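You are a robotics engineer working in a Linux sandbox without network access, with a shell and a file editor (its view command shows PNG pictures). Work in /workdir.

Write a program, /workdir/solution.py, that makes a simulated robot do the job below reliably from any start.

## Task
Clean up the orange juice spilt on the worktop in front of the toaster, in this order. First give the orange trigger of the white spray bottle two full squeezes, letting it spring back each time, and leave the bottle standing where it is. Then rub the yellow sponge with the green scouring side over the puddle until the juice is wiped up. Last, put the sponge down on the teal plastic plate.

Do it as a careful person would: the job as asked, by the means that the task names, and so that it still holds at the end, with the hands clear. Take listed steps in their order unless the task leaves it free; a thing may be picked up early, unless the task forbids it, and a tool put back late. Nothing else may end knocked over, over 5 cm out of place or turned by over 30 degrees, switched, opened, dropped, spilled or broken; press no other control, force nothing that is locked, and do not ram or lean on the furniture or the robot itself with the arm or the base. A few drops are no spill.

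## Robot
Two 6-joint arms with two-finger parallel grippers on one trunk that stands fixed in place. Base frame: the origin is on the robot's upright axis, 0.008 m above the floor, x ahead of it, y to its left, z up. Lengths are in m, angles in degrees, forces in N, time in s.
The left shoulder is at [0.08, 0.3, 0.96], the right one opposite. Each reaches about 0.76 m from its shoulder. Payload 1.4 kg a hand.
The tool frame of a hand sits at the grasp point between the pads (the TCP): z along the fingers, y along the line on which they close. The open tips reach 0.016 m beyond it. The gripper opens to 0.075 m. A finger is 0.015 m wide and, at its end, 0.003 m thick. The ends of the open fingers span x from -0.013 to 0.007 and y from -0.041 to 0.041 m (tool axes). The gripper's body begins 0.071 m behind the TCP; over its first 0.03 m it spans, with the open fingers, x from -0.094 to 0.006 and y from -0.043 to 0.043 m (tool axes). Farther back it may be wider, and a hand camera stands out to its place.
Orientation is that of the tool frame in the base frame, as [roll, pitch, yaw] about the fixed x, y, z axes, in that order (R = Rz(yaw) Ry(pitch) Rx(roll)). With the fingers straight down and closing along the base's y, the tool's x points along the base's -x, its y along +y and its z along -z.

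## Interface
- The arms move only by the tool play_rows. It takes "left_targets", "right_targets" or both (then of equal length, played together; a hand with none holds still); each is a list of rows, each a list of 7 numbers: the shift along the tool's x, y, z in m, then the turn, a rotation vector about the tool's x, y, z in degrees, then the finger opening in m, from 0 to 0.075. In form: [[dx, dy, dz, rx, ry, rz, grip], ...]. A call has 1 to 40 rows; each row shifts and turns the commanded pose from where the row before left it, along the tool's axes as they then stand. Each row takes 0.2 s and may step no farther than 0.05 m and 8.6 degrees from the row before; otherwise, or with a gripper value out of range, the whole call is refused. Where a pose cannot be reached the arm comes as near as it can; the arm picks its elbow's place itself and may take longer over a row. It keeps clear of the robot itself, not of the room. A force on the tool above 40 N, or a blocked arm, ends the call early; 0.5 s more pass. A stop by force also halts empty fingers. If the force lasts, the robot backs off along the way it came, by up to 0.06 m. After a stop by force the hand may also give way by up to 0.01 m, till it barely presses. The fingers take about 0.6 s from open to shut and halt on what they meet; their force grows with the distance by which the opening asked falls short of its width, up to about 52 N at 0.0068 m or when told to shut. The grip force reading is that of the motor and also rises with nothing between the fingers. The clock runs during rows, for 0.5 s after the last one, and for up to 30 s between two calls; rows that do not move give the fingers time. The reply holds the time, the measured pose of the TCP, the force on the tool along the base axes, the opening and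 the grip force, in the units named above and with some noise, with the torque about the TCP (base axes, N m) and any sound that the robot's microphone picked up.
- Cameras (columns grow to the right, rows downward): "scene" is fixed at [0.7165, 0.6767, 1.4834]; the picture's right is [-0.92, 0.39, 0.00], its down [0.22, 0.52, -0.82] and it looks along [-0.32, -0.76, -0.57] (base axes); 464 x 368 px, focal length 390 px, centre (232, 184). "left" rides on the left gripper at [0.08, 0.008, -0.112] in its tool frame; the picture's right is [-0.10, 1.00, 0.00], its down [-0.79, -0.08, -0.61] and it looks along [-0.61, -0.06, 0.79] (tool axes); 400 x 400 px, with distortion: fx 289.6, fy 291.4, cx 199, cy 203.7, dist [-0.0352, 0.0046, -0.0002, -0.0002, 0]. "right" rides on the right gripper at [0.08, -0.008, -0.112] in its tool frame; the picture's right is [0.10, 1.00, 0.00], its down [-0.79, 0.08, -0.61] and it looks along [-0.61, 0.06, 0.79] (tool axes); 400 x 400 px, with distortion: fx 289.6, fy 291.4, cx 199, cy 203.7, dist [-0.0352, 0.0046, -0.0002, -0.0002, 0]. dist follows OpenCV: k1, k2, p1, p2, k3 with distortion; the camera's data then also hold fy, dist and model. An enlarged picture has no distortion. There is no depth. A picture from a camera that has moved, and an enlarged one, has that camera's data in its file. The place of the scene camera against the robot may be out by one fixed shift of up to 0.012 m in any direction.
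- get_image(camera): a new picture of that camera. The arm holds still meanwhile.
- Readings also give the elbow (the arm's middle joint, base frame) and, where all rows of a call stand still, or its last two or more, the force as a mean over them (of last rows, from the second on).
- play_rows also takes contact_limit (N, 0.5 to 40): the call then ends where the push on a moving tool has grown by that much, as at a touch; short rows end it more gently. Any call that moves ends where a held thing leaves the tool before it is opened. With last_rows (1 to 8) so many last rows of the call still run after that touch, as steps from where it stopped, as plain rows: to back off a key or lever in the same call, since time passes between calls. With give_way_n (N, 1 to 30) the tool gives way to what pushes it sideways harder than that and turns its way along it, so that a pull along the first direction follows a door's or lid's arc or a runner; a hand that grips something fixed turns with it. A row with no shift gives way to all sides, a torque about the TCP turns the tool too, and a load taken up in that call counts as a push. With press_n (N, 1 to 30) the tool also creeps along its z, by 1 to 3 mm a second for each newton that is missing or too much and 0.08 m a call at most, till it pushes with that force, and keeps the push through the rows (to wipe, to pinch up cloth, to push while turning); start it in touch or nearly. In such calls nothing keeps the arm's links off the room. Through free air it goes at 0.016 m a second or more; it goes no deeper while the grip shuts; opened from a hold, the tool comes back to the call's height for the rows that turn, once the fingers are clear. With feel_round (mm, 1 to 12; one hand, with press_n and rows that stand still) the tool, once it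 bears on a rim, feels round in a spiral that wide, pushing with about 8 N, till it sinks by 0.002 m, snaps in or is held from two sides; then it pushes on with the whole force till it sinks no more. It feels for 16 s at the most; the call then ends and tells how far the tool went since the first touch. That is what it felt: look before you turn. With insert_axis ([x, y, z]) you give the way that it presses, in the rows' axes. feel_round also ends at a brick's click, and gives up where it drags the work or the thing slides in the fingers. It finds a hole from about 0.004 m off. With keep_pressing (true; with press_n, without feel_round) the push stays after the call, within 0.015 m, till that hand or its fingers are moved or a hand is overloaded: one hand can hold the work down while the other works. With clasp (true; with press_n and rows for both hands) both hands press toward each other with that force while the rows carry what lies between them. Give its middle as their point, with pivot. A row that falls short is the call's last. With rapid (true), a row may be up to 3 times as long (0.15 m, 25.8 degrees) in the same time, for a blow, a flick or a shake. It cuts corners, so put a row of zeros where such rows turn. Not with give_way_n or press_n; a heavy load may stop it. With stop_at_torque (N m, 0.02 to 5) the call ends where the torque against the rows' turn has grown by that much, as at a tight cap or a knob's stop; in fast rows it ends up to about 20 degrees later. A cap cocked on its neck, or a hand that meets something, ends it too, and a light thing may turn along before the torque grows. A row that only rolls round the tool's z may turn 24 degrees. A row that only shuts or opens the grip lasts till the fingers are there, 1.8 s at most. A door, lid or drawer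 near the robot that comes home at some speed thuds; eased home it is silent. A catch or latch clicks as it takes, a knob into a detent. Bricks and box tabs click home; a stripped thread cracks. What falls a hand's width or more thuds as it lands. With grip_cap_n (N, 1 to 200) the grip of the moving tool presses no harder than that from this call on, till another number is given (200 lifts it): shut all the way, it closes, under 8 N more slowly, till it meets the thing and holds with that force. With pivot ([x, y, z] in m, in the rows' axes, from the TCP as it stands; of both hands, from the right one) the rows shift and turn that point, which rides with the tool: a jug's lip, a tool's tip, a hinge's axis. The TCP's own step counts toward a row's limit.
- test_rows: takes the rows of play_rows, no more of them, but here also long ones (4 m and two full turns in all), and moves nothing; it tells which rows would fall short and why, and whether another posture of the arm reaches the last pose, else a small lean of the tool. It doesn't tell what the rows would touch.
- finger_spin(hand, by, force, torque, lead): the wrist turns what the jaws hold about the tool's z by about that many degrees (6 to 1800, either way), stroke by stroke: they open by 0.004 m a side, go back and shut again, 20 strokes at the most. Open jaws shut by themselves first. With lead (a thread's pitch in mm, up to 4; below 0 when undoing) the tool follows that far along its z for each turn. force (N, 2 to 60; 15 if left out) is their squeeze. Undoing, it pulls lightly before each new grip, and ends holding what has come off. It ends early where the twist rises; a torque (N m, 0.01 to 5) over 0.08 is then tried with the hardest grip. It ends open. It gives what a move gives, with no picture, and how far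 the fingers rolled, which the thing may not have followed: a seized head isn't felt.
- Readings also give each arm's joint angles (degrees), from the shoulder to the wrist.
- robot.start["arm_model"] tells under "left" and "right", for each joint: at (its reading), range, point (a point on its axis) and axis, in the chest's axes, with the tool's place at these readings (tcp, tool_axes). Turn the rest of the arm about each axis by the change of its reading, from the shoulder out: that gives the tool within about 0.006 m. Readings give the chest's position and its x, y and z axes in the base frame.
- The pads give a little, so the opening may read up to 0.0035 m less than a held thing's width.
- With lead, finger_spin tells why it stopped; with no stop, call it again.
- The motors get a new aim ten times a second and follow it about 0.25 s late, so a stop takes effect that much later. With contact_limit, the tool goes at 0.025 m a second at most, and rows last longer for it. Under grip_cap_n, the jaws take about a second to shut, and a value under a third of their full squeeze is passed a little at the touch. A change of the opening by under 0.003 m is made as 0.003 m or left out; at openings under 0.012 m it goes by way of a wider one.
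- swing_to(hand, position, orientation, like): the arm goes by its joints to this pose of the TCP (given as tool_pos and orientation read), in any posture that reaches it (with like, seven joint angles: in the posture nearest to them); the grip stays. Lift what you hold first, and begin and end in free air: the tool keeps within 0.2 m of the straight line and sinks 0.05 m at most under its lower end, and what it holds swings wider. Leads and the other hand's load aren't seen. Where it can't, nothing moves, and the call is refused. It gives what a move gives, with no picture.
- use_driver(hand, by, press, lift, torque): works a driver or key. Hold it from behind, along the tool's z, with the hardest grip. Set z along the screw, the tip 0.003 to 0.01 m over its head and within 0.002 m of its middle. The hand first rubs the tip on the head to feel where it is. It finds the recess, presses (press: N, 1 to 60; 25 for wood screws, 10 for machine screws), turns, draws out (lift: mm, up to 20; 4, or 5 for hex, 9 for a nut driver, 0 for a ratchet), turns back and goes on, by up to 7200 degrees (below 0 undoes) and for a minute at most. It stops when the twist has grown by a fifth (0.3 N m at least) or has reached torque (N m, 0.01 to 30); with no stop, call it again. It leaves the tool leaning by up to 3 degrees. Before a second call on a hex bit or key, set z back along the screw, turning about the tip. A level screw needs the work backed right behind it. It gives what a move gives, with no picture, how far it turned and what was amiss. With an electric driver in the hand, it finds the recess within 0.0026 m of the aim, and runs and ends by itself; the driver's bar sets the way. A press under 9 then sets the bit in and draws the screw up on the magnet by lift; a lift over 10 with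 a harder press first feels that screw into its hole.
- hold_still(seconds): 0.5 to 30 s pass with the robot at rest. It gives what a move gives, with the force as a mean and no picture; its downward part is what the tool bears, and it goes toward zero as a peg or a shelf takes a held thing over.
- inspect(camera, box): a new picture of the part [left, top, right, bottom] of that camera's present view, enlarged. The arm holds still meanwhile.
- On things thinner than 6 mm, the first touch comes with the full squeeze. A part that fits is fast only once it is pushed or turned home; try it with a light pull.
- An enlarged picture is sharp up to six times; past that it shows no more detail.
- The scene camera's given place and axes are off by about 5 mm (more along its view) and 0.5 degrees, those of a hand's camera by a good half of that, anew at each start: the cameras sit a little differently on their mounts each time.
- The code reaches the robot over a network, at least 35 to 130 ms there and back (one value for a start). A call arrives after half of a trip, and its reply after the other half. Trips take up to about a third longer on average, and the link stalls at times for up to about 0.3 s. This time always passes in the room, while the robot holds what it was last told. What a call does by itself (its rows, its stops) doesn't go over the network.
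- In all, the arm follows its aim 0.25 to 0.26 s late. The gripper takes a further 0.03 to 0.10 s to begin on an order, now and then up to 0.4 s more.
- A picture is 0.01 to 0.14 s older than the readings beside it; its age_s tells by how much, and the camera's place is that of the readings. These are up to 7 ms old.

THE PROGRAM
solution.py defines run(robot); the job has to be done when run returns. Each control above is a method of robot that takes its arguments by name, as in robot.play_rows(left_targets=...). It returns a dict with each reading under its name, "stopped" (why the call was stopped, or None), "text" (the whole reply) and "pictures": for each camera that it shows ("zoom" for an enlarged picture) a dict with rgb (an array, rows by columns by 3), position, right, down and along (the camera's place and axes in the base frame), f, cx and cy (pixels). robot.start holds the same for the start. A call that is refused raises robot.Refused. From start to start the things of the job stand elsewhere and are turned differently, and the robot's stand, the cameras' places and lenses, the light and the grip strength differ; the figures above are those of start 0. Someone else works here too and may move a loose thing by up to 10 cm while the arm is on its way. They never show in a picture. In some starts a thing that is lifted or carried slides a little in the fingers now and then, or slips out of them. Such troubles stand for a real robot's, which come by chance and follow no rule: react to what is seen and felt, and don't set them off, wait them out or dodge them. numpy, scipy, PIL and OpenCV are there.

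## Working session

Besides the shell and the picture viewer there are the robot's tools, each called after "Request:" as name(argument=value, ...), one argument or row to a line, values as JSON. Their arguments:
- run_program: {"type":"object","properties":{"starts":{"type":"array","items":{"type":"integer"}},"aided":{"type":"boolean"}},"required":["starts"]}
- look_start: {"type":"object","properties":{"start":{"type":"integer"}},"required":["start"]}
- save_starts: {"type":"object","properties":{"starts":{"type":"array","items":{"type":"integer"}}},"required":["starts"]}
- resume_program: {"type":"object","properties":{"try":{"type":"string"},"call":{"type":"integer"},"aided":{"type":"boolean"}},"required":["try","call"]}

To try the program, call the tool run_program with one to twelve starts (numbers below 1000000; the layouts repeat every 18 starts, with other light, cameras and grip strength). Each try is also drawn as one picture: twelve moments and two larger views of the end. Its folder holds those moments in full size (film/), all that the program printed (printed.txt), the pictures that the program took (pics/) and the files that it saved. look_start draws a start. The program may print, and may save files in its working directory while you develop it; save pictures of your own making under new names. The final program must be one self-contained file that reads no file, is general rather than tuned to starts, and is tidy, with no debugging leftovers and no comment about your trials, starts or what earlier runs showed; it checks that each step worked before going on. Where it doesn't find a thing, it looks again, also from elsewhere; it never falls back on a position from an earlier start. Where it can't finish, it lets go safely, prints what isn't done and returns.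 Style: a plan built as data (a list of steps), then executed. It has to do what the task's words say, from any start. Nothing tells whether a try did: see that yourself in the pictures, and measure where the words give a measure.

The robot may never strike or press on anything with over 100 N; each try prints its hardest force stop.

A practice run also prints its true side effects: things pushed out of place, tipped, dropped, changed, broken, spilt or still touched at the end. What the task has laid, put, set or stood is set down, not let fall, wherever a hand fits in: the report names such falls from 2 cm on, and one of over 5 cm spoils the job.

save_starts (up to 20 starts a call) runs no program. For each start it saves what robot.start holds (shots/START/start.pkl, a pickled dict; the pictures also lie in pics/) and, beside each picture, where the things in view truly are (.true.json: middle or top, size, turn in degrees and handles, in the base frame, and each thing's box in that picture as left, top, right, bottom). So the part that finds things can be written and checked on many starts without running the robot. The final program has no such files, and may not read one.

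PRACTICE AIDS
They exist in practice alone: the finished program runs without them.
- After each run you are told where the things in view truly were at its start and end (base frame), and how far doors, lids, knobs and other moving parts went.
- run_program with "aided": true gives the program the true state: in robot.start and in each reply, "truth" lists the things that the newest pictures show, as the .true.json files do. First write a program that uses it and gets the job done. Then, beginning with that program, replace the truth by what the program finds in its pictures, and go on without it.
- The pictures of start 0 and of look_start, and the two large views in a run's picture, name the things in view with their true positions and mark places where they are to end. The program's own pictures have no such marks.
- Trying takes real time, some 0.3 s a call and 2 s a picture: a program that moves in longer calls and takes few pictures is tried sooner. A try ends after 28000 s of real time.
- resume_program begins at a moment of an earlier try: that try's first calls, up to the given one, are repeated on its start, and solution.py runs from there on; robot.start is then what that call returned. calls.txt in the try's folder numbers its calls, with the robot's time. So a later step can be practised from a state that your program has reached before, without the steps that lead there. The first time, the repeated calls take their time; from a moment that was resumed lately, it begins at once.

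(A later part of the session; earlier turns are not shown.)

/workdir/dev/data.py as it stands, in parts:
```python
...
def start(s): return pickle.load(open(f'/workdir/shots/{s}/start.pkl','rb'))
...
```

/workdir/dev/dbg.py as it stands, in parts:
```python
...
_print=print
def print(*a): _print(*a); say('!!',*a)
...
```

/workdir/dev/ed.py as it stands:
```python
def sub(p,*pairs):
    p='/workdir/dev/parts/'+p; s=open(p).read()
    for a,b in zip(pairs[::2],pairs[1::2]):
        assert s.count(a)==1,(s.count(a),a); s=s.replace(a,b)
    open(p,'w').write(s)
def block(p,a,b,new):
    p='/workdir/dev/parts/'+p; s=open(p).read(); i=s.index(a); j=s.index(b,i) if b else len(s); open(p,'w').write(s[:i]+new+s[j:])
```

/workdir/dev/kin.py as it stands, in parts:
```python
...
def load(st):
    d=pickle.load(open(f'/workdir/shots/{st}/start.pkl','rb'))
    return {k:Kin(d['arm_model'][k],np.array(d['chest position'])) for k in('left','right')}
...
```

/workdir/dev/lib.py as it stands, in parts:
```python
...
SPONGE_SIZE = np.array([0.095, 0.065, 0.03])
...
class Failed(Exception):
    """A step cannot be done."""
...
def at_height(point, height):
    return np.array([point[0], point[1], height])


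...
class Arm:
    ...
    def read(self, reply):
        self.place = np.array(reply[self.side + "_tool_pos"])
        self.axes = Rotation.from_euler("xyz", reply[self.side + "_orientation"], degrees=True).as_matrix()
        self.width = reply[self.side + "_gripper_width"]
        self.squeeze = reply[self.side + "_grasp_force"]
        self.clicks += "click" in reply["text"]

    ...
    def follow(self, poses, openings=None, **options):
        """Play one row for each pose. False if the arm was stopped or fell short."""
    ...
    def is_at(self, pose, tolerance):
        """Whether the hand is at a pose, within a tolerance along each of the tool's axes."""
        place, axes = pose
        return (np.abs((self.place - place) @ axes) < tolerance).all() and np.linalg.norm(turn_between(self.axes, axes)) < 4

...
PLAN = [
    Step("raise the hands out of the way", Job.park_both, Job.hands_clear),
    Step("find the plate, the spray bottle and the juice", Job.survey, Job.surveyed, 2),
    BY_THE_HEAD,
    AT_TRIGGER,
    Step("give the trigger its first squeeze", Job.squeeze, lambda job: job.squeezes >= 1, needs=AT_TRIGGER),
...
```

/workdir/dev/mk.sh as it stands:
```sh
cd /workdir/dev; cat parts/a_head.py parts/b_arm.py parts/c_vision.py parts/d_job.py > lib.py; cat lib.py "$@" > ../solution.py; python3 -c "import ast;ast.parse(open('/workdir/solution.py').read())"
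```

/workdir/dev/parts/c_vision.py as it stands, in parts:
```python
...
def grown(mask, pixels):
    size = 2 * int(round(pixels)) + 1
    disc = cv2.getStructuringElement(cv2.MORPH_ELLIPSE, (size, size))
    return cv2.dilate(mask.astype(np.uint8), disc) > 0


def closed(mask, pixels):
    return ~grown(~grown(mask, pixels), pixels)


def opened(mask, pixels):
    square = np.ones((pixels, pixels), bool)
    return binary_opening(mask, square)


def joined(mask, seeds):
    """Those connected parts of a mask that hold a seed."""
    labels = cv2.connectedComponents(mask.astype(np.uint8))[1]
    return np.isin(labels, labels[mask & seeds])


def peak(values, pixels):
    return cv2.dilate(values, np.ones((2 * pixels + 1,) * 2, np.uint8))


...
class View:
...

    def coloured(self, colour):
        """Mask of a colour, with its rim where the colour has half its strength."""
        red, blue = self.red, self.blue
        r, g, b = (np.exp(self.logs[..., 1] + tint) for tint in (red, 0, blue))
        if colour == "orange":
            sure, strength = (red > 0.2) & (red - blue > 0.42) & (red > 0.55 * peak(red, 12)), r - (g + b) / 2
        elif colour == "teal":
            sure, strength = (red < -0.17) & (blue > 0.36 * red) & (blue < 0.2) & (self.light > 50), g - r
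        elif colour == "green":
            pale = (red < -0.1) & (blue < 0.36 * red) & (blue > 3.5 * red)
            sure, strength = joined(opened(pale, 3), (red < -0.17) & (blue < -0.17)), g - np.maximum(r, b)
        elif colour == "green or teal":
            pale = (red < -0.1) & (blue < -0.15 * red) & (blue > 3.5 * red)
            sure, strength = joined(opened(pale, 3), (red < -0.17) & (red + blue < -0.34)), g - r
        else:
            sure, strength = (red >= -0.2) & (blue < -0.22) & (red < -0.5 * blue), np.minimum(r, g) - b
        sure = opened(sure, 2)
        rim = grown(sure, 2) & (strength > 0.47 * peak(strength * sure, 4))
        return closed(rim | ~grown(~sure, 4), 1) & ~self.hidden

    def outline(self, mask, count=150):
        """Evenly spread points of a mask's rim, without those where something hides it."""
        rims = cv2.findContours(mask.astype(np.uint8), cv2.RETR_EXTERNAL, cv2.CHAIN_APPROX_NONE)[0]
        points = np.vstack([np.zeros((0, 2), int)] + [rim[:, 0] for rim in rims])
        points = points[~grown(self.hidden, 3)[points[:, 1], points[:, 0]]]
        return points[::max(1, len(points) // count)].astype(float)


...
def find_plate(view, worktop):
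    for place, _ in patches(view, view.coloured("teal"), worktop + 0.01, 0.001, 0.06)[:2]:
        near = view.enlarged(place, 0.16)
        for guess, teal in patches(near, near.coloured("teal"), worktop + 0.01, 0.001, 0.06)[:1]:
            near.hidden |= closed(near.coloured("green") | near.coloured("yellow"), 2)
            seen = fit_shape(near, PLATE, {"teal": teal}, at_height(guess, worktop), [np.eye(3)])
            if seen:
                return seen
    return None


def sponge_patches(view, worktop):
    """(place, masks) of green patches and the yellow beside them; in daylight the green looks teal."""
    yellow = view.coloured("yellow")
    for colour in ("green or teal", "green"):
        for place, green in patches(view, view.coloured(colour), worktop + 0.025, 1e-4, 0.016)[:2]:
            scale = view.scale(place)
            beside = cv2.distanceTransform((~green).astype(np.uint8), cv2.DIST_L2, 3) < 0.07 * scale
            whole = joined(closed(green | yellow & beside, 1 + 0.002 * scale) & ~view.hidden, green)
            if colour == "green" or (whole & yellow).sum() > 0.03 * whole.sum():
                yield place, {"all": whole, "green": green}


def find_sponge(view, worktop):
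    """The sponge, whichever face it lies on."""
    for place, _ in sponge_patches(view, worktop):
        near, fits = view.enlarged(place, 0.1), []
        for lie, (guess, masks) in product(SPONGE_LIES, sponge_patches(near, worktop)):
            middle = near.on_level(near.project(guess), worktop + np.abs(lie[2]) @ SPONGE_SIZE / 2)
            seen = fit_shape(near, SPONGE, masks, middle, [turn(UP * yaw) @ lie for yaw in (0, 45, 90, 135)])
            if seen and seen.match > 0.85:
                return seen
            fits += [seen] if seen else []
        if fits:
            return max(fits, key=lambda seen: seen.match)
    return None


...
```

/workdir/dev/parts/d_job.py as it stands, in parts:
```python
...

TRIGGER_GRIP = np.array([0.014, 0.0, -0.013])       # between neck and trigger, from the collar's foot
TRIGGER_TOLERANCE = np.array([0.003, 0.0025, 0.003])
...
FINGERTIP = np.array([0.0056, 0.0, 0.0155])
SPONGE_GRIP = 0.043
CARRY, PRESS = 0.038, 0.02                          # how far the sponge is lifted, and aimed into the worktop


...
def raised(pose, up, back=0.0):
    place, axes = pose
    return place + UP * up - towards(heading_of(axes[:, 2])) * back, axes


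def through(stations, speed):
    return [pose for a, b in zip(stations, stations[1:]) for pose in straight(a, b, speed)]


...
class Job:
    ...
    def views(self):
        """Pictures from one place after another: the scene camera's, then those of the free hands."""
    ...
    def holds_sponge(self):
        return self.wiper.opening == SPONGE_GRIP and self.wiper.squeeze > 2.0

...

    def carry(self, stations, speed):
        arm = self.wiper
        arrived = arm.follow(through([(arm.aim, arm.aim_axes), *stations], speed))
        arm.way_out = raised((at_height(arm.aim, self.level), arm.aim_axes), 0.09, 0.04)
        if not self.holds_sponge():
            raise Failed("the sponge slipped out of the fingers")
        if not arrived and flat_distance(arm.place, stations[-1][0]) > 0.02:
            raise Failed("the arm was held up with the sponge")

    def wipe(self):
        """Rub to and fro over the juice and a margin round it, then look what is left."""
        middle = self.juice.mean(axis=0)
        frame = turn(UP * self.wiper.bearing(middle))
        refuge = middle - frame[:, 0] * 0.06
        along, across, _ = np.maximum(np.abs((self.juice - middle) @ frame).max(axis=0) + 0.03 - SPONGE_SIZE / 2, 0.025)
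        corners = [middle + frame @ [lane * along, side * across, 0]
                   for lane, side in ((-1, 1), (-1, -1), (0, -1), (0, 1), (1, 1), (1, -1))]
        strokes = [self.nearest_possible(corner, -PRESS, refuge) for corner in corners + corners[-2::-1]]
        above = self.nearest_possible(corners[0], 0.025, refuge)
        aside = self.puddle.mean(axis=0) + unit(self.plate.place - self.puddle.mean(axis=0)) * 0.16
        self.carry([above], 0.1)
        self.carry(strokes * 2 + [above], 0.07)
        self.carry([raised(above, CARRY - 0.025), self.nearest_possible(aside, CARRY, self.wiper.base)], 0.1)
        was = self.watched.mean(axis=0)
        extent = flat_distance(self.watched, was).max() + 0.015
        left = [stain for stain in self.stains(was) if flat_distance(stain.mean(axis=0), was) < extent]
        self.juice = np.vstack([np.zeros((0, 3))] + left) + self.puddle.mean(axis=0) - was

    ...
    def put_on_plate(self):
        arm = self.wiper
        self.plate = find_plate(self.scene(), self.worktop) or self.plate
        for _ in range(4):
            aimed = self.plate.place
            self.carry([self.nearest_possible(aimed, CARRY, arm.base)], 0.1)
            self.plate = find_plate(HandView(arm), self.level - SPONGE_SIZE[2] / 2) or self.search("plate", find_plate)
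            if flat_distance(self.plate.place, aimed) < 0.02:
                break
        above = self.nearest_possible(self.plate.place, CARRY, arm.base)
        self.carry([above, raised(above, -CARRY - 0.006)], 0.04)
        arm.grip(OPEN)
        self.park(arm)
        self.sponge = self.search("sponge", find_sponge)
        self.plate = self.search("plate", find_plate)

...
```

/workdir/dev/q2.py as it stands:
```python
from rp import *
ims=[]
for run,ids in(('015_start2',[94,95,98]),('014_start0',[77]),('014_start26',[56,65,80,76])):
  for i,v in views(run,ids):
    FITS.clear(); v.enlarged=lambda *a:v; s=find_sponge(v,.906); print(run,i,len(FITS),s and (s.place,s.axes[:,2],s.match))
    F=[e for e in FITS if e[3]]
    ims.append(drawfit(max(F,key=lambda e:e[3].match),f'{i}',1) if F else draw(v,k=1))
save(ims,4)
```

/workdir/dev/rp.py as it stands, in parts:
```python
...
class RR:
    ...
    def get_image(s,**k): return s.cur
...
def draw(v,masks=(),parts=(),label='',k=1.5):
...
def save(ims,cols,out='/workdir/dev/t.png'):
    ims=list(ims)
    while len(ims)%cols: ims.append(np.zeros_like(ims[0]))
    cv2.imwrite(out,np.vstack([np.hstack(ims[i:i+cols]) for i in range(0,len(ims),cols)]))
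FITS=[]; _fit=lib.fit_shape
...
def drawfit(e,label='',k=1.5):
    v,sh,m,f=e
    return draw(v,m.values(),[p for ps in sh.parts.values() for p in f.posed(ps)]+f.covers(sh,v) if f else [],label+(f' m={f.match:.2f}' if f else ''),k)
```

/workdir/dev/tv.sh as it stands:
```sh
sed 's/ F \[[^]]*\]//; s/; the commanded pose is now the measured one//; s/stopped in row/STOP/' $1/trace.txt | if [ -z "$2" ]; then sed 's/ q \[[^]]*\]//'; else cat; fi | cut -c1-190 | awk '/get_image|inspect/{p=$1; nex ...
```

View /workdir/dev/t.png

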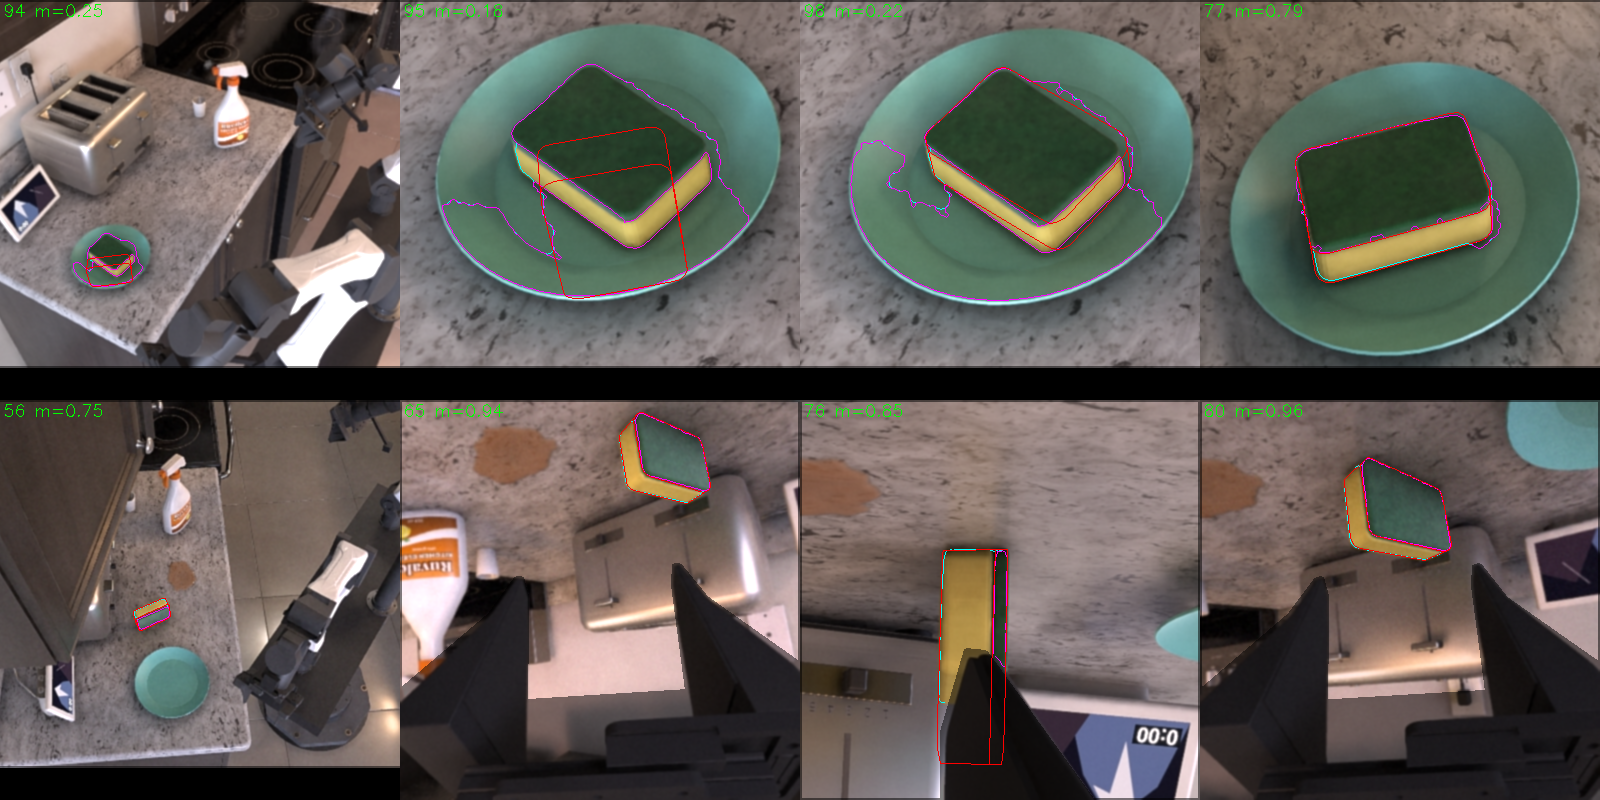

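```bash
cd /workdir/dev && python3 - <<'E'
from ed import *
block('c_vision.py','    def coloured','    def outline','''    def coloured(self, colour):
        """Mask of a colour, with its rim where the colour has half its strength."""
        red, blue = self.red, self.blue
        r, g, b = (np.exp(self.logs[..., 1] + tint) for tint in (red, 0, blue))
        teal = (red < -0.17) & (blue > 0.36 * red) & (blue < 0.2) & (self.light > 50)
        greenish = (red < -0.1) & (blue < -0.15 * red) & (blue > 3.5 * red)
        if colour == "orange":
            sure, strength = (red > 0.2) & (red - blue > 0.42) & (red > 0.55 * peak(red, 12)), r - (g + b) / 2
        elif colour == "yellow":
            sure, strength = (red >= -0.2) & (blue < -0.22) & (red < -0.5 * blue), np.minimum(r, g) - b
        elif colour == "green or teal":
            sure, strength = joined(opened(greenish, 3), (red < -0.17) & (red + blue < -0.34)), g - r
        else:
            dark = self.light < (0.65 * np.median(self.light[teal]) if teal.sum() > 300 else 255)
            if colour == "teal":
                sure, strength = teal | greenish & (red < -0.2) & ~dark, g - r
            else:
                sure = joined(opened(greenish & dark & (blue < 0.3 * red), 3), (red < -0.17) & (blue < -0.17))
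                strength = np.where(dark, g - np.maximum(r, b), 0)
        sure = opened(sure, 2)
        rim = grown(sure, 2) & (strength > 0.47 * peak(strength * sure, 4))
        return closed(rim | ~grown(~sure, 4), 1) & ~self.hidden

''')
sub('d_job.py','[0.014, 0.0, -0.013])       #','[0.0155, 0.0, -0.013])      #',
'+ 0.03 - SPONGE_SIZE / 2, 0.025)','+ MARGIN - SPONGE_SIZE / 2, 0.025)',
'SPONGE_GRIP = 0.043\n','SPONGE_GRIP = 0.043\nMARGIN = np.array([0.035, 0.04, 0.0])               # wiped round the juice: along the arm, and across\n',
'raised(above, -CARRY - 0.006)','raised(above, -CARRY - 0.006, 0.005)')
block('d_job.py','    def carry','    def wipe','''    def carry(self, stations, speed):
        """Take the sponge through poses. After a stop, go straight to the last one if it is still held."""
        arm = self.wiper
        for way in (stations, stations[-1:], stations[-1:]):
            arrived = arm.follow(through([(arm.aim, arm.aim_axes), *way], speed))
            arm.way_out = raised((at_height(arm.aim, self.level), arm.aim_axes), 0.09, 0.04)
            if not self.holds_sponge():
                raise Failed("the sponge slipped out of the fingers")
            if arrived or arm.is_at(stations[-1], 0.012):
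                return
        raise Failed("the arm was held up with the sponge")

''')
E
sh mk.sh dbg.py; python3 q2.py; cat > q7.py <<'E'
from rp import *
import re,os
ims=[]
for run in sorted(os.listdir('/workdir/runs')):
    if run[:3] not in sys.argv[1:]: continue
    T=open(f'/workdir/runs/{run}/trace.txt').read().split('\n'); want={}; wt=None
    for a,b in zip(T,T[1:]):
        m=re.match(r'#(\d+) (get_image|inspect)',a); k=re.match(r'   > fit (sponge|plate) (.) \[(.*?)\] yaw (\S+) up \[(.*?)\] m (\S+)',b)
        if m and k: want[int(m[1])]=k
        if m and k and k[1]=='plate' and wt is None and float(k[6])>.95: wt=float(k[3].split()[2])
    out=[]
    for i,v in views(run,sorted(want)):
        k=want[i]; v.enlarged=lambda *a:v
        FITS.clear(); s=(find_sponge if k[1]=='sponge' else find_plate)(v,wt or .91)
        F=[e for e in FITS if e[3]]; e=max(F,key=lambda e:e[3].match) if F else None; m=e[3].match if e else 0
        out.append(f'{k[1][0]}{k[2]}{i}:{k[6]}>{m:.2f}'+(f'({len(FITS)})' if len(FITS)>1 else ''))
        if m<.85: ims.append(drawfit(e,f'{run} {i}',1) if e else draw(v,k=1))
    print(run,*out)
if ims: save(ims[:16],4)
E
python3 q7.py 015
```

```text
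015_start2 94 1 (array([0.5453, 0.2331, 0.9153]), array([ 0.0022, -0.0022,  1.    ]), np.float64(0.8702928870292888))
015_start2 95 12 (array([0.5462, 0.2325, 0.9127]), array([ 0.0051, -0.0107,  0.9999]), np.float64(0.8028169014084507))
015_start2 98 12 (array([0.5465, 0.2322, 0.9124]), array([ 0.0059, -0.0105,  0.9999]), np.float64(0.8169014084507042))
014_start0 77 12 (array([0.6414, 0.2389, 0.9154]), array([ 0.0011, -0.0083,  1.    ]), np.float64(0.8032786885245902))
014_start26 56 6 (array([0.4542, 0.4376, 0.931 ]), array([-0.8846,  0.4664, -0.0042]), np.float64(0.7549407114624506))
014_start26 65 4 (array([0.4514, 0.4449, 0.9329]), array([-0.8956,  0.4401, -0.0648]), np.float64(0.9394014345782834))
014_start26 76 12 (array([0.4   , 0.4017, 0.9703]), array([-0.9251,  0.378 , -0.0367]), np.float64(0.849290780141844))
014_start26 80 3 (array([0.4558, 0.4489, 0.937 ]), array([-0.8959,  0.4374, -0.0771]), np.float64(0.96451445386879))
015_start11 pS6:0.99>0.99 pS8:0.99>0.99 pS50:0.99>0.99 sS52:0.98>0.98 sH54:0.97>0.97 sH56:0.98>0.98 sH58:0.98>0.98 pS71:0.99>0.99 pH73:0.81>0.87 sS79:0.97>0.96 pS81:0.98>0.98
015_start12 pS6:0.99>0.99 pS8:0.99>0.99 pS52:0.99>0.99 sS54:0.98>0.98 sH56:0.96>0.96 sH58:0.97>0.97 sH60:0.98>0.98 sH62:0.97>0.97 pS75:0.95>0.74 pH77:0.92>0.91 sS84:0.97>0.77(6) pS86:0.98>0.98
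015_start17 pS6:0.84>0.84 pS9:0.99>0.99 pS44:0.88>0.88 sS46:0.98>0.98 sH48:0.97>0.97 sH50:0.98>0.98 sH52:0.97>0.97 pS70:0.99>0.99 pH72:0.97>0.97 sS78:0.97>0.82(12) pS80:0.98>0.98
015_start2 pS6:0.99>0.99 pS9:0.99>0.99 pS44:0.99>0.99 sS46:0.97>0.97 sH48:0.97>0.97 sH50:0.98>0.98 sH56:0.97>0.97 sH58:0.98>0.98 sH60:0.97>0.97 sH62:0.97>0.97 pS85:0.99>0.99 pH87:0.99>0.98 pH89:0.99>0.99 sS95:0.14>0.80(12) sS98:0.22>0.82(12) sH100:0.26>0.60(54) pS102:0.97>0.98
015_start26 pS6:0.99>0.99 pS8:0.99>0.99 pS47:0.99>0.99 sS49:0.98>0.98 sH51:0.97>0.97 sH53:0.98>0.98 sH55:0.98>0.98 sH59:0.98>0.98 sH61:0.98>0.98 pS75:0.99>0.99 pH77:0.98>0.95 sS83:0.95>0.86 pS85:0.98>0.97
015_start3 pS6:0.88>0.88 pS9:0.99>0.99 pS44:0.99>0.99 sS46:0.98>0.98 sH48:0.99>0.99 sH50:0.98>0.98 sH56:0.98>0.98 sH58:0.41>0.97(2) sH60:0.63>0.97(2) pS82:0.99>0.99 pH84:0.99>0.97 sS90:0.92>0.80(6) pS92:0.97>0.97
```

View /workdir/dev/t.png

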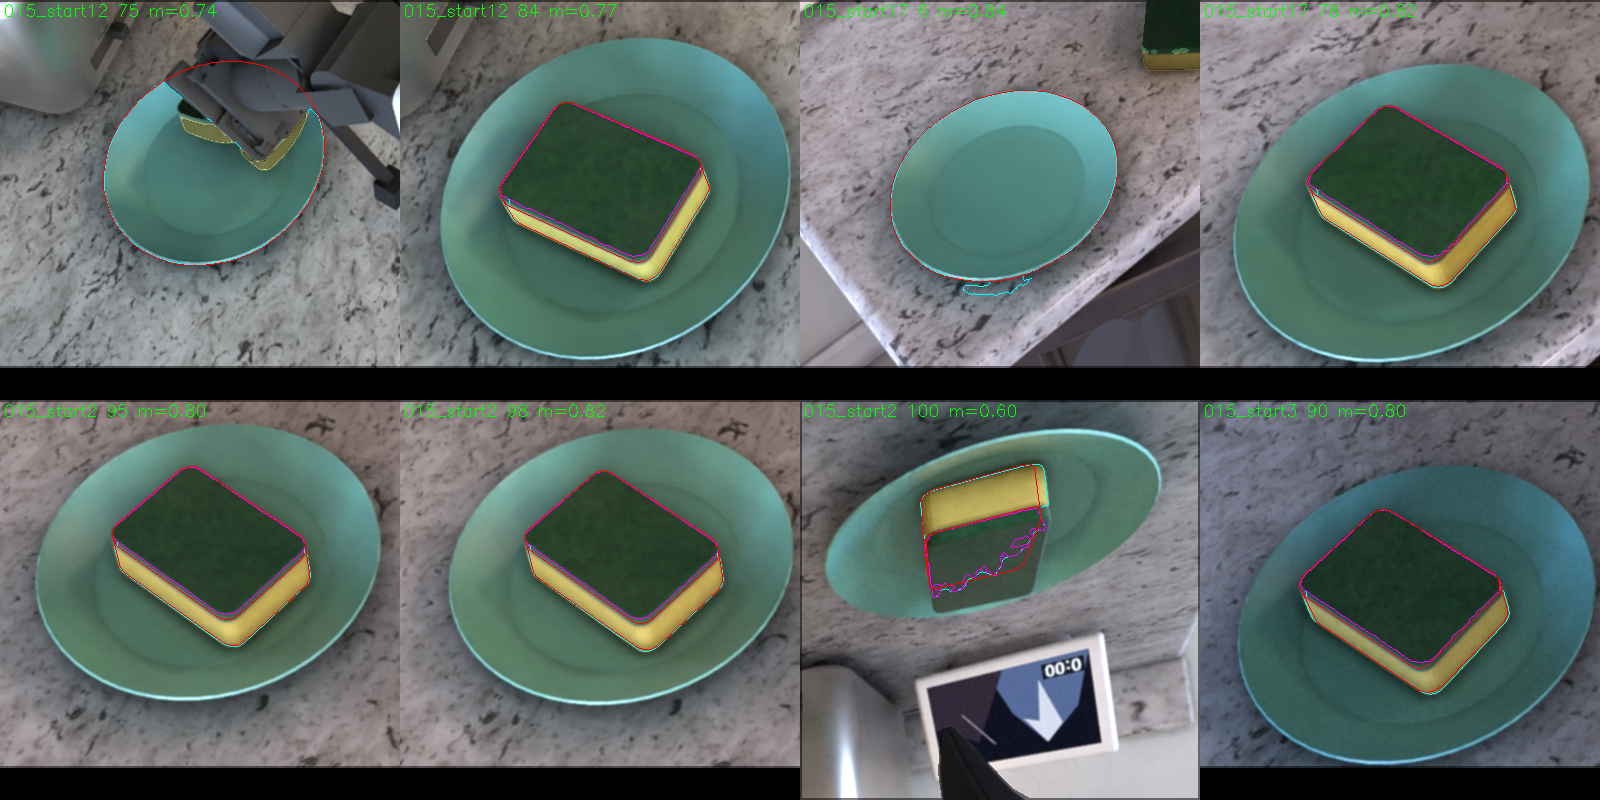

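```bash
cd /workdir/dev && python3 - <<'E'
from ed import *
block('c_vision.py','        teal = (red < -0.17)','        sure = opened(sure, 2)','''        teal = (red < -0.2) & (blue > 0.36 * red) & (blue < 0.2) & (self.light > 50)
        greenish = (red < -0.1) & (blue < -0.15 * red) & (blue > 3.5 * red)
        paleness = self.light / np.median(self.light[teal]) if teal.sum() > 300 else 0.55
        green = greenish & (blue < (0.85 * paleness - 0.12) * red)
        if colour == "orange":
            sure, strength = (red > 0.2) & (red - blue > 0.42) & (red > 0.55 * peak(red, 12)), r - (g + b) / 2
        elif colour == "yellow":
            sure, strength = (red >= -0.2) & (blue < -0.22) & (red < -0.5 * blue), np.minimum(r, g) - b
        elif colour == "teal":
            sure, strength = (teal | greenish & (red < -0.2)) & ~green, g - r
        elif colour == "green":
            sure, strength = joined(opened(green, 3), (red < -0.17) & (blue < -0.17)), g - np.maximum(r, b)
        else:
            sure, strength = joined(opened(greenish, 3), (red < -0.17) & (red + blue < -0.34)), g - r
''')
E
sh mk.sh dbg.py; python3 q7.py 015 013
```

```text
013_start0 pS6:0.99>0.99 pS8:0.99>0.99 sS66:0.94>0.98 pS68:0.99>0.99 sH70:0.96>0.97 sH72:0.6>0.97 sS76:0.94>0.98 pS78:0.99>0.99 sH80:0.97>0.96 sH82:0.62>0.97 sS86:0.94>0.98 pS88:0.99>0.99 sH90:0.97>0.97 sH92:0.69>0.97 pS111:0.99>0.99 pH113:0.99>0.99 sS119:0.12>0.50(6) sS122:0.12>0.51(6) sH123:0.57>0.94(2) sS126:0.11>0.48(6) sH128:0.31>0.98(3) sH129:0.38>0.97(3) sS132:0.12>0.54(6) sH133:0.43>0.91(2) sS136:0.11>0.53(6) sS140:0.22>0.50(6) sS144:0.11>0.49(24) sH146:0.19>0.37(24) sH147:0.21>0.42(24) sH148:0.28>0.41(24) sS151:0.14>0.49(6) sS155:0.15>0.53(6) sS159:0.14>0.51(6) sS162:0.14>0.49(6) sH164:0.32>0.47(24) pS166:0.97>0.98 sH168:0.41>0.97(2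) sS171:0.15>0.52(6) sS174:0.14>0.50(6) sH175:0.64>0.95(2) pS177:0.98>0.98 sH179:0.46>0.95(2) sS182:0.15>0.55(6) sS185:0.13>0.49(6) sH186:0.62>0.95(2) pS188:0.98>0.98 sH190:0.44>0.86(2) sS193:0.11>0.53(6) sS196:0.11>0.49(6) sH197:0.62>0.95(2) pS199:0.97>0.98 sH201:0.48>0.95(2) sS204:0.15>0.51(6) sS207:0.11>0.50(6) sH208:0.54>0.96(2) sS211:0.14>0.49(6) sH213:0.31>0.97(3) sH214:0.34>0.98(3) sS217:0.14>0.52(6) sH218:0.31>0.86(2) sS221:0.13>0.54(6) sS225:0.2>0.52(6) sS229:0.1>0.48(6) sH231:0.2>0.39(24) sH232:0.24>0.43(24) sS235:0.14>0.55(6) sS239:0.1>0.53(6)
013_start17 pS6:0.78>0.99 pS9:0.99>0.99 sS43:0.98>0.97 pS45:0.78>0.99 sH47:0.97>0.96 sH49:0.95>0.98 pS68:0.99>0.99 pH70:0.99>0.99 sS76:0.76>0.95 pS78:0.98>0.98
013_start9 pS6:0.99>0.99 pS9:0.99>0.99 sS67:0.99>0.98 pS69:0.99>0.99 sH71:0.96>0.97 sH73:0.88>0.94 sH79:0.98>0.98 sH82:0.71>0.97 sH85:0.55>0.96 sS89:0.97>0.97 pS91:0.99>0.99 sH93:0.93>0.96 sH95:0.63>0.97 sH97:0.69>0.98 sH100:0.6>0.96 sS104:0.98>0.97 pS106:0.99>0.99 sH108:0.97>0.96 sH110:0.62>0.97 sH112:0.82>0.96 sH114:0.69>0.98 sH117:0.51>0.97 sS121:0.94>0.97 pS123:0.99>0.99 sH125:0.96>0.96 sH128:0.57>0.96 sS132:0.95>0.97 pS134:0.99>0.99 sH136:0.96>0.95 sH138:0.65>0.97 sH140:0.82>0.95 sH143:0.5>0.98
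015_start11 pS6:0.99>0.99 pS8:0.99>0.99 pS50:0.99>0.99 sS52:0.98>0.98 sH54:0.97>0.97 sH56:0.98>0.98 sH58:0.98>0.98 pS71:0.99>0.99 pH73:0.81>0.99 sS79:0.97>0.98 pS81:0.98>0.99
015_start12 pS6:0.99>0.99 pS8:0.99>0.99 pS52:0.99>0.99 sS54:0.98>0.98 sH56:0.96>0.96 sH58:0.97>0.97 sH60:0.98>0.98 sH62:0.97>0.97 pS75:0.95>0.74 pH77:0.92>0.99 sS84:0.97>0.95 pS86:0.98>0.98
015_start17 pS6:0.84>0.99 pS9:0.99>0.99 pS44:0.88>0.99 sS46:0.98>0.98 sH48:0.97>0.97 sH50:0.98>0.98 sH52:0.97>0.97 pS70:0.99>0.99 pH72:0.97>0.99 sS78:0.97>0.97 pS80:0.98>0.98
015_start2 pS6:0.99>0.99 pS9:0.99>0.99 pS44:0.99>0.99 sS46:0.97>0.97 sH48:0.97>0.97 sH50:0.98>0.98 sH56:0.97>0.97 sH58:0.98>0.98 sH60:0.97>0.97 sH62:0.97>0.97 pS85:0.99>0.99 pH87:0.99>0.99 pH89:0.99>0.99 sS95:0.14>0.45(6) sS98:0.22>0.41(6) sH100:0.26>0.94(2) pS102:0.97>0.98
015_start26 pS6:0.99>0.99 pS8:0.99>0.99 pS47:0.99>0.99 sS49:0.98>0.98 sH51:0.97>0.97 sH53:0.98>0.98 sH55:0.98>0.98 sH59:0.98>0.98 sH61:0.98>0.98 pS75:0.99>0.99 pH77:0.98>0.99 sS83:0.95>0.97 pS85:0.98>0.99
015_start3 pS6:0.88>0.88 pS9:0.99>0.99 pS44:0.99>0.99 sS46:0.98>0.98 sH48:0.99>0.99 sH50:0.98>0.98 sH56:0.98>0.98 sH58:0.41>0.97(2) sH60:0.63>0.97(2) pS82:0.99>0.99 pH84:0.99>0.99 sS90:0.92>0.97 pS92:0.97>0.98
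```

View /workdir/dev/t.png

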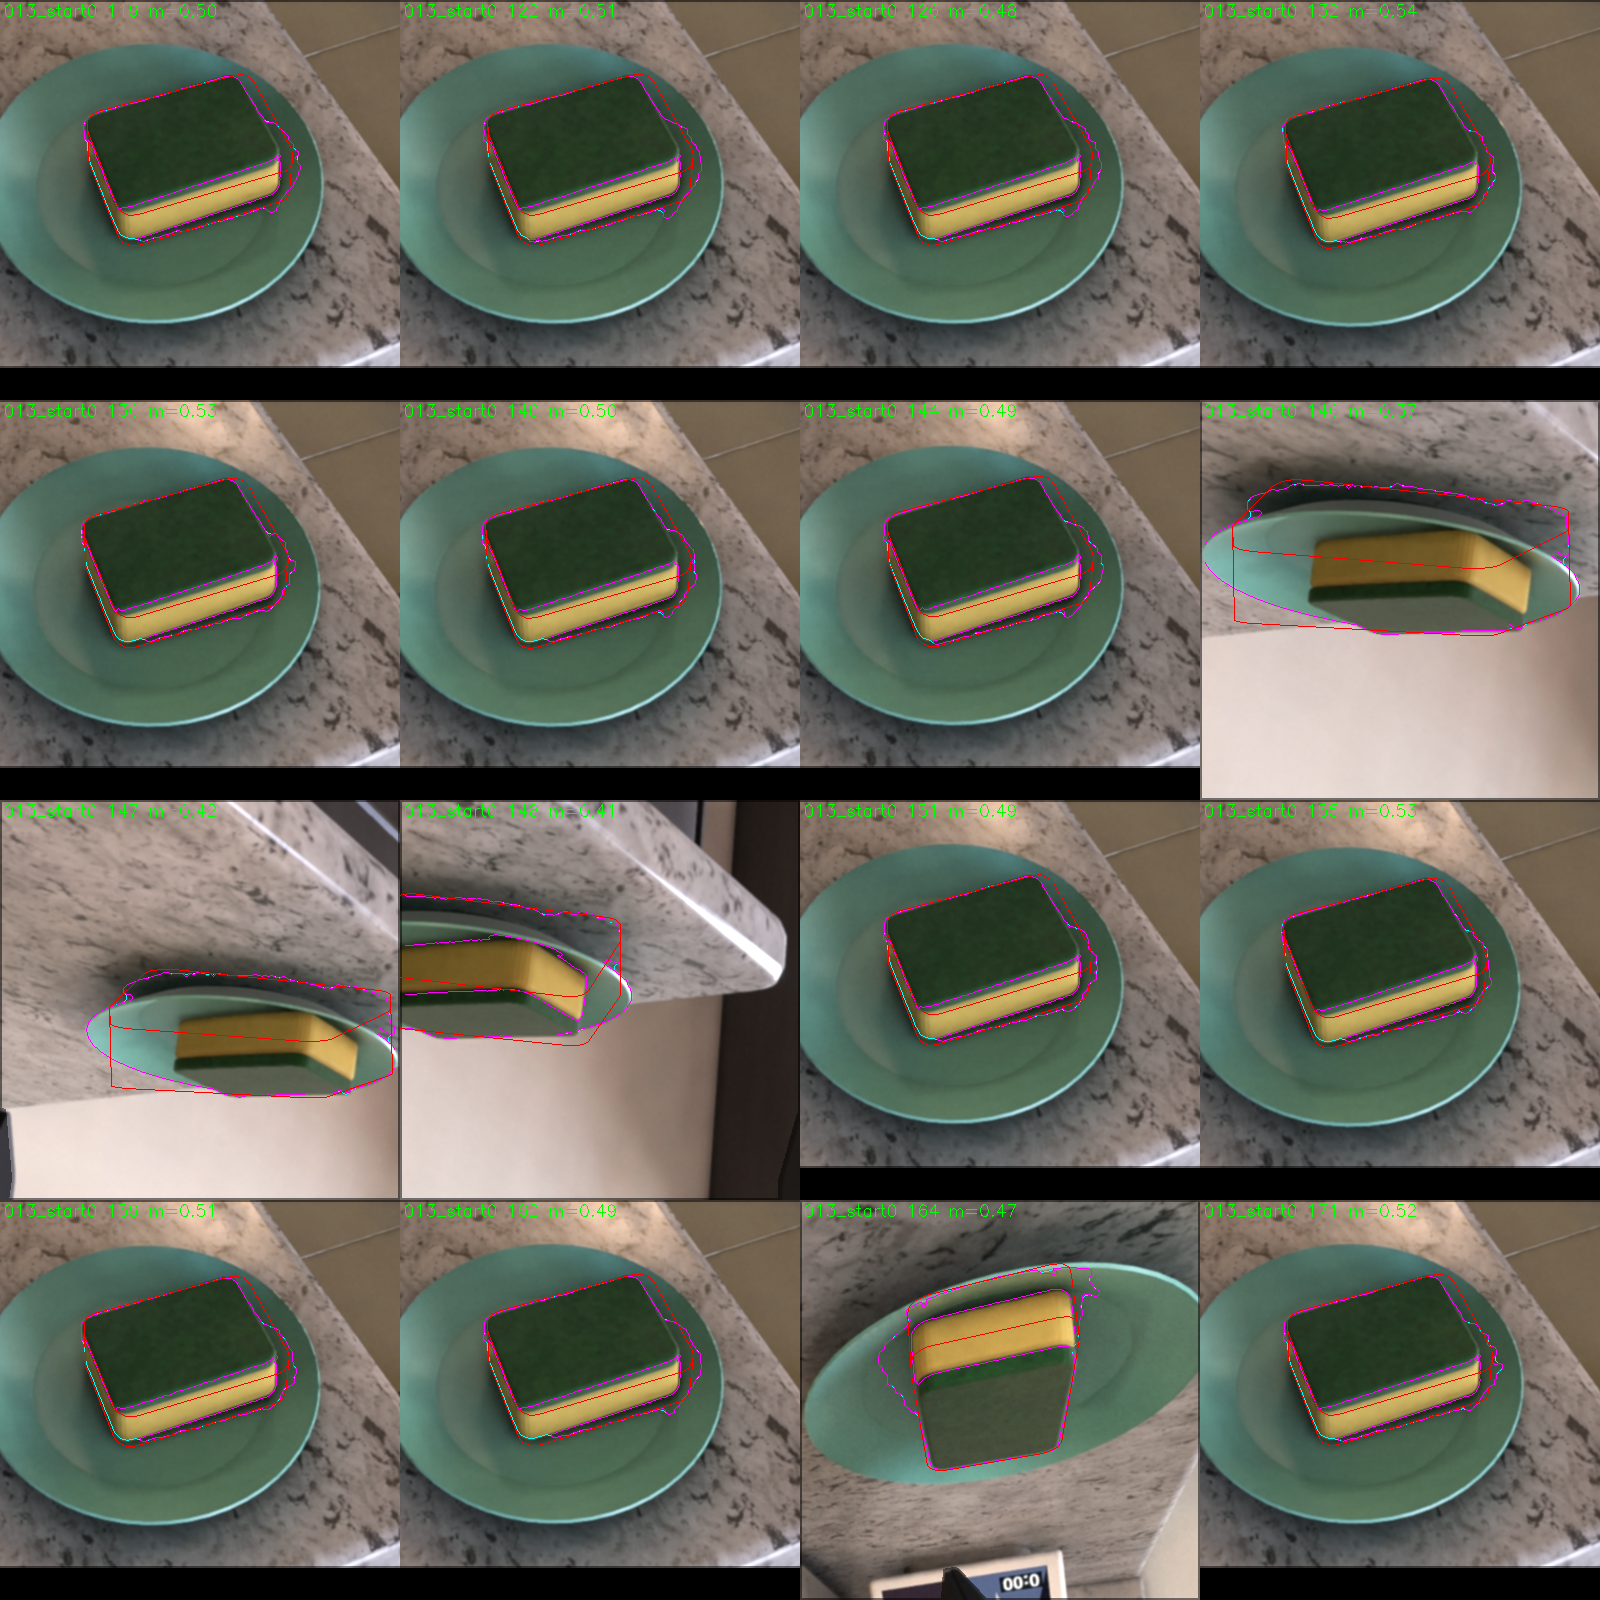

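```bash
cd /workdir/dev && python3 - <<'E'
from ed import *
sub('c_vision.py','''        else:
            sure, strength = joined(opened(greenish''','''        elif colour == "dark green":
            sure, strength = opened(green & (paleness < 0.53), 7), (g - np.maximum(r, b)) * green
        else:
            sure, strength = joined(opened(greenish''','for colour in ("green or teal", "green"):','for colour in ("green or teal", "green", "dark green"):',
'if colour == "green" or (whole','if colour != "green or teal" or (whole',
'''    """(place, masks) of green patches and the yellow beside them; in daylight the green looks teal."""''','''    """(place, masks) of green patches with the yellow beside them.

    Daylight makes the green look teal, and shade makes the plate look green, so three masks are tried.
    """''','if seen and seen.match > 0.85:','if seen and seen.match > 0.88:',
'near.hidden |= closed(near.coloured("green") | near.coloured("yellow"), 2)','near.hidden |= grown(closed(near.coloured("green") | near.coloured("yellow"), 4), 1)')
E
sh mk.sh dbg.py; python3 q7.py 015 013 | grep -o -E '[sp][SH][0-9]+:[0-9.]+>0\.[0-8][0-9](\([0-9]+\))?|^0[0-9a-z_]+' | tr '\n' ' '
```

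```text
013_start0 sS119:0.12>0.83(12) sS122:0.12>0.84(12) sS126:0.11>0.84(12) sS132:0.12>0.84(12) sS136:0.11>0.82(12) sS140:0.22>0.84(12) sS144:0.11>0.85(18) sH146:0.19>0.45(96) sH147:0.21>0.46(96) sH148:0.28>0.41(24) sS151:0.14>0.84(12) sS155:0.15>0.84(12) sS159:0.14>0.84(12) sS162:0.14>0.84(12) sH164:0.32>0.47(96) sS171:0.15>0.81(12) sS174:0.14>0.84(12) sS182:0.15>0.82(12) sS185:0.13>0.83(12) sH190:0.44>0.86(18) sS193:0.11>0.83(12) sS196:0.11>0.84(12) sS204:0.15>0.81(12) sS207:0.11>0.84(12) sS211:0.14>0.84(12) sS217:0.14>0.84(12) sH218:0.31>0.86(18) sS221:0.13>0.84(12) sS225:0.2>0.84(12) sS229:0.1>0.84(12) sH231:0.2>0.46(96) sH232:0.24>0.43(24) sS235:0.14>0.84(12) sS239:0.1>0.84(12) 013_start17 013_start9 015_start11 015_start12 pS75:0.95>0.74 015_start17 015_start2 sS95:0.14>0.77(12) sS98:0.22>0.86(12) 015_start26 015_start3 pS6:0.88>0.88 
```

```bash
cd /workdir/dev && sed -n 50,58p ../runs/014_start26/calls.txt | cut -c1-150; python3 - <<'E'
import pickle
L=pickle.load(open('/workdir/runs/014_start26/log.pkl','rb')); s=L[0][2]
open('res.py','w').write('''
_MODEL=%r
_run2=run
def run(robot):
    _print(list(robot.start))
    robot.start.setdefault('arm_model',_MODEL); robot.start['pictures']=robot.get_image(camera='scene')['pictures']
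    del PLAN[2:8]
    _run2(robot)
'''%(s['arm_model'],))
E
sh mk.sh dbg.py res.py
```

```text
50 75.4 s play_rows
51 76.2 s play_rows
52 78.2 s play_rows
53 79.5 s play_rows
54 81.3 s play_rows
55 86.0 s play_rows
56 86.1 s get_image
57 92.3 s play_rows
58 92.4 s get_image
```

Request:
resume_program(
  try="014_start26",
  call=55,
  aided=true,
)

```text
start 26: the program ran to its end; ended at 172 s after 57 calls; force stops 0; side effects: none; picture: runs/016_start26/film.png
truly, at the start (base frame, m): second spray bottle trigger middle [0.6, 0.168, 1.132], turned to -0.0 degrees (shut 0.0, open 20.0); sponge middle [0.451, 0.448, 0.923]; plastic plate middle [0.295, 0.566, 0.917], turned -97.0 degrees; left toaster lever middle [0.626, 0.558, 1.038], slid to -0.0 (shut 0.0, open 0.068); smart display middle [0.519, 0.748, 0.967], turned -47.0 degrees; timer start key middle [0.534, 0.762, 1.007], slid to -0.0 (shut 0.0, open 0.002); add thirty seconds key middle [0.513, 0.784, 1.007], slid to -0.0 (shut 0.0, open 0.002)
truly, at the end (base frame, m): second spray bottle trigger middle [0.599, 0.171, 1.132], turned to -0.0 degrees (shut 0.0, open 20.0); sponge middle [0.297, 0.563, 0.932]; plastic plate middle [0.297, 0.568, 0.917], turned -97.0 degrees
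truly, parts that move: second spray bottle trigger turns from 0 (shut) to 20 (open) degrees: -0 at the start, -0 to 20 on the way, -0 at the end; left toaster lever slides from 0 (shut) to 68 (open) mm: -0 at the start, -0 to -0 on the way, -0 at the end; timer start key slides from 0 (shut) to 2 (open) mm: -0 at the start, -0 to -0 on the way, -0 at the end; add thirty seconds key slides from 0 (shut) to 2 (open) mm: -0 at the start, -0 to -0 on the way, -0 at the end; left browning slider slides from 0 (shut) to 54 (open) mm: 27 at the start, 27 to 27 on the way, 27 at the end; right browning slider slides from 0 (shut) to 54 (open) mm: 27 at the start, 27 to 27 on the way, 27 at the end; right toaster lever slides from 0 (shut) to 68 (open) mm: -0 at the start, -0 to -0 on the way, -0 at the end
['stopped', 'text', 'time', 'left_tool_pos', 'left_orientation', 'left_force', 'left_torque', 'left_gripper_width', 'left_grasp_force', 'left_joint angles', 'left_elbow', 'right_tool_pos', 'right_orientation', 'right_force', 'right_torque', 'right_gripper_width', 'right_grasp_force', 'right_joint angles', 'right_elbow', "left joints allow a turn about the tool's z of", 'chest position', 'chest axes', 'truth', 'pictures', 'arm_model']
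Done: sprayed twice, wiped up the juice and put the sponge on the plate.
```

```bash
cd /workdir; sh dev/tv.sh runs/016_start26 | sed -n '/== pick/,/== wipe/p' | cut -c1-170; sh dev/mk.sh dbg.py
```

```text
== pick up the sponge
#16   > fit plate S [0.2937 0.5609 0.908 ] yaw -0.3 up [0. 0. 1.] m 0.99  0.0s | [0.295, 0.566, 0.917] -97.0 0
#18   > fit sponge S [0.4598 0.4322 0.9052] yaw 61.3 up [ 0.01 -0.    1.  ] m 0.35  0.2s | [0.451, 0.448, 0.939]  
#19 t=101.3 l n=18 [0.3966, 0.4164, 1.0302] w 0.075 0.1   
#20   > fit sponge H [0.4398 0.4425 0.9476] yaw 32.2 up [-0.08 -0.02  1.  ] m 0.36  0.5s | [0.451, 0.448, 0.939]  
     tips [-48.8  29.5  79.1] [0.4512 0.4494 0.9361]
#21 t=104.0 l n=2 [0.4222, 0.4386, 1.015] w 0.075 0.1   
#22   > fit sponge H [0.444  0.4475 0.9464] yaw 32.7 up [-0.06 -0.02  1.  ] m 0.33  0.5s | [0.451, 0.448, 0.939]  
     tips [-19.3  17.4  61.8] [0.4514 0.4503 0.9377]
#23 t=108.5 l n=4 [0.4219, 0.4386, 1.0149] w 0.0406 0.1   
#24 t=109.7 l n=3 [0.4464, 0.4482, 0.9955] w 0.0406 0.0   
#25 t=113.9 l n=18 [0.4902, 0.424, 1.0059] w 0.0395 0.0   
#26 t=115.4 l n=4 [0.4899, 0.4244, 1.0057] w 0.0745 0.0   
#27 t=117.0 l n=5 [0.4329, 0.4054, 1.0263] w 0.0745 0.0   
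#28   > fit sponge H [0.4894 0.4219 0.9221] yaw 52.7 up [-0.01  0.05  1.  ] m 0.98  0.2s | [0.486, 0.424, 0.923]  
     tips [-44.7  27.7  88.9] [0.4883 0.426  0.9223]
#29 t=119.5 l n=6 [0.4722, 0.4037, 0.9723] w 0.0745 0.1   
#30   > fit sponge H [0.4901 0.4238 0.9216] yaw 53.4 up [-0.03  0.02  1.  ] m 0.98  0.1s | [0.486, 0.424, 0.923]  
     tips [-22.3   1.   34.9] [0.4891 0.4246 0.9216]
#31 t=121.1 l n=2 [0.4814, 0.4149, 0.9586] w 0.0745 0.1   
#32   > fit sponge H [0.4896 0.4261 0.9223] yaw 53.6 up [-0.03  0.02  1.  ] m 0.98  0.1s | [0.486, 0.424, 0.923]  
     tips [-9.2 -0.8 20.5] [0.489  0.4265 0.9223]
#33 t=122.9 l n=3 [0.482, 0.4161, 0.9306] w 0.0745 0.1   
#34 t=125.1 l n=4 [0.4828, 0.4173, 0.9297] w 0.044 6.8   
#35 t=126.3 l n=3 [0.4809, 0.4168, 0.9502] w 0.0437 6.1   
== wipe up the juice
```

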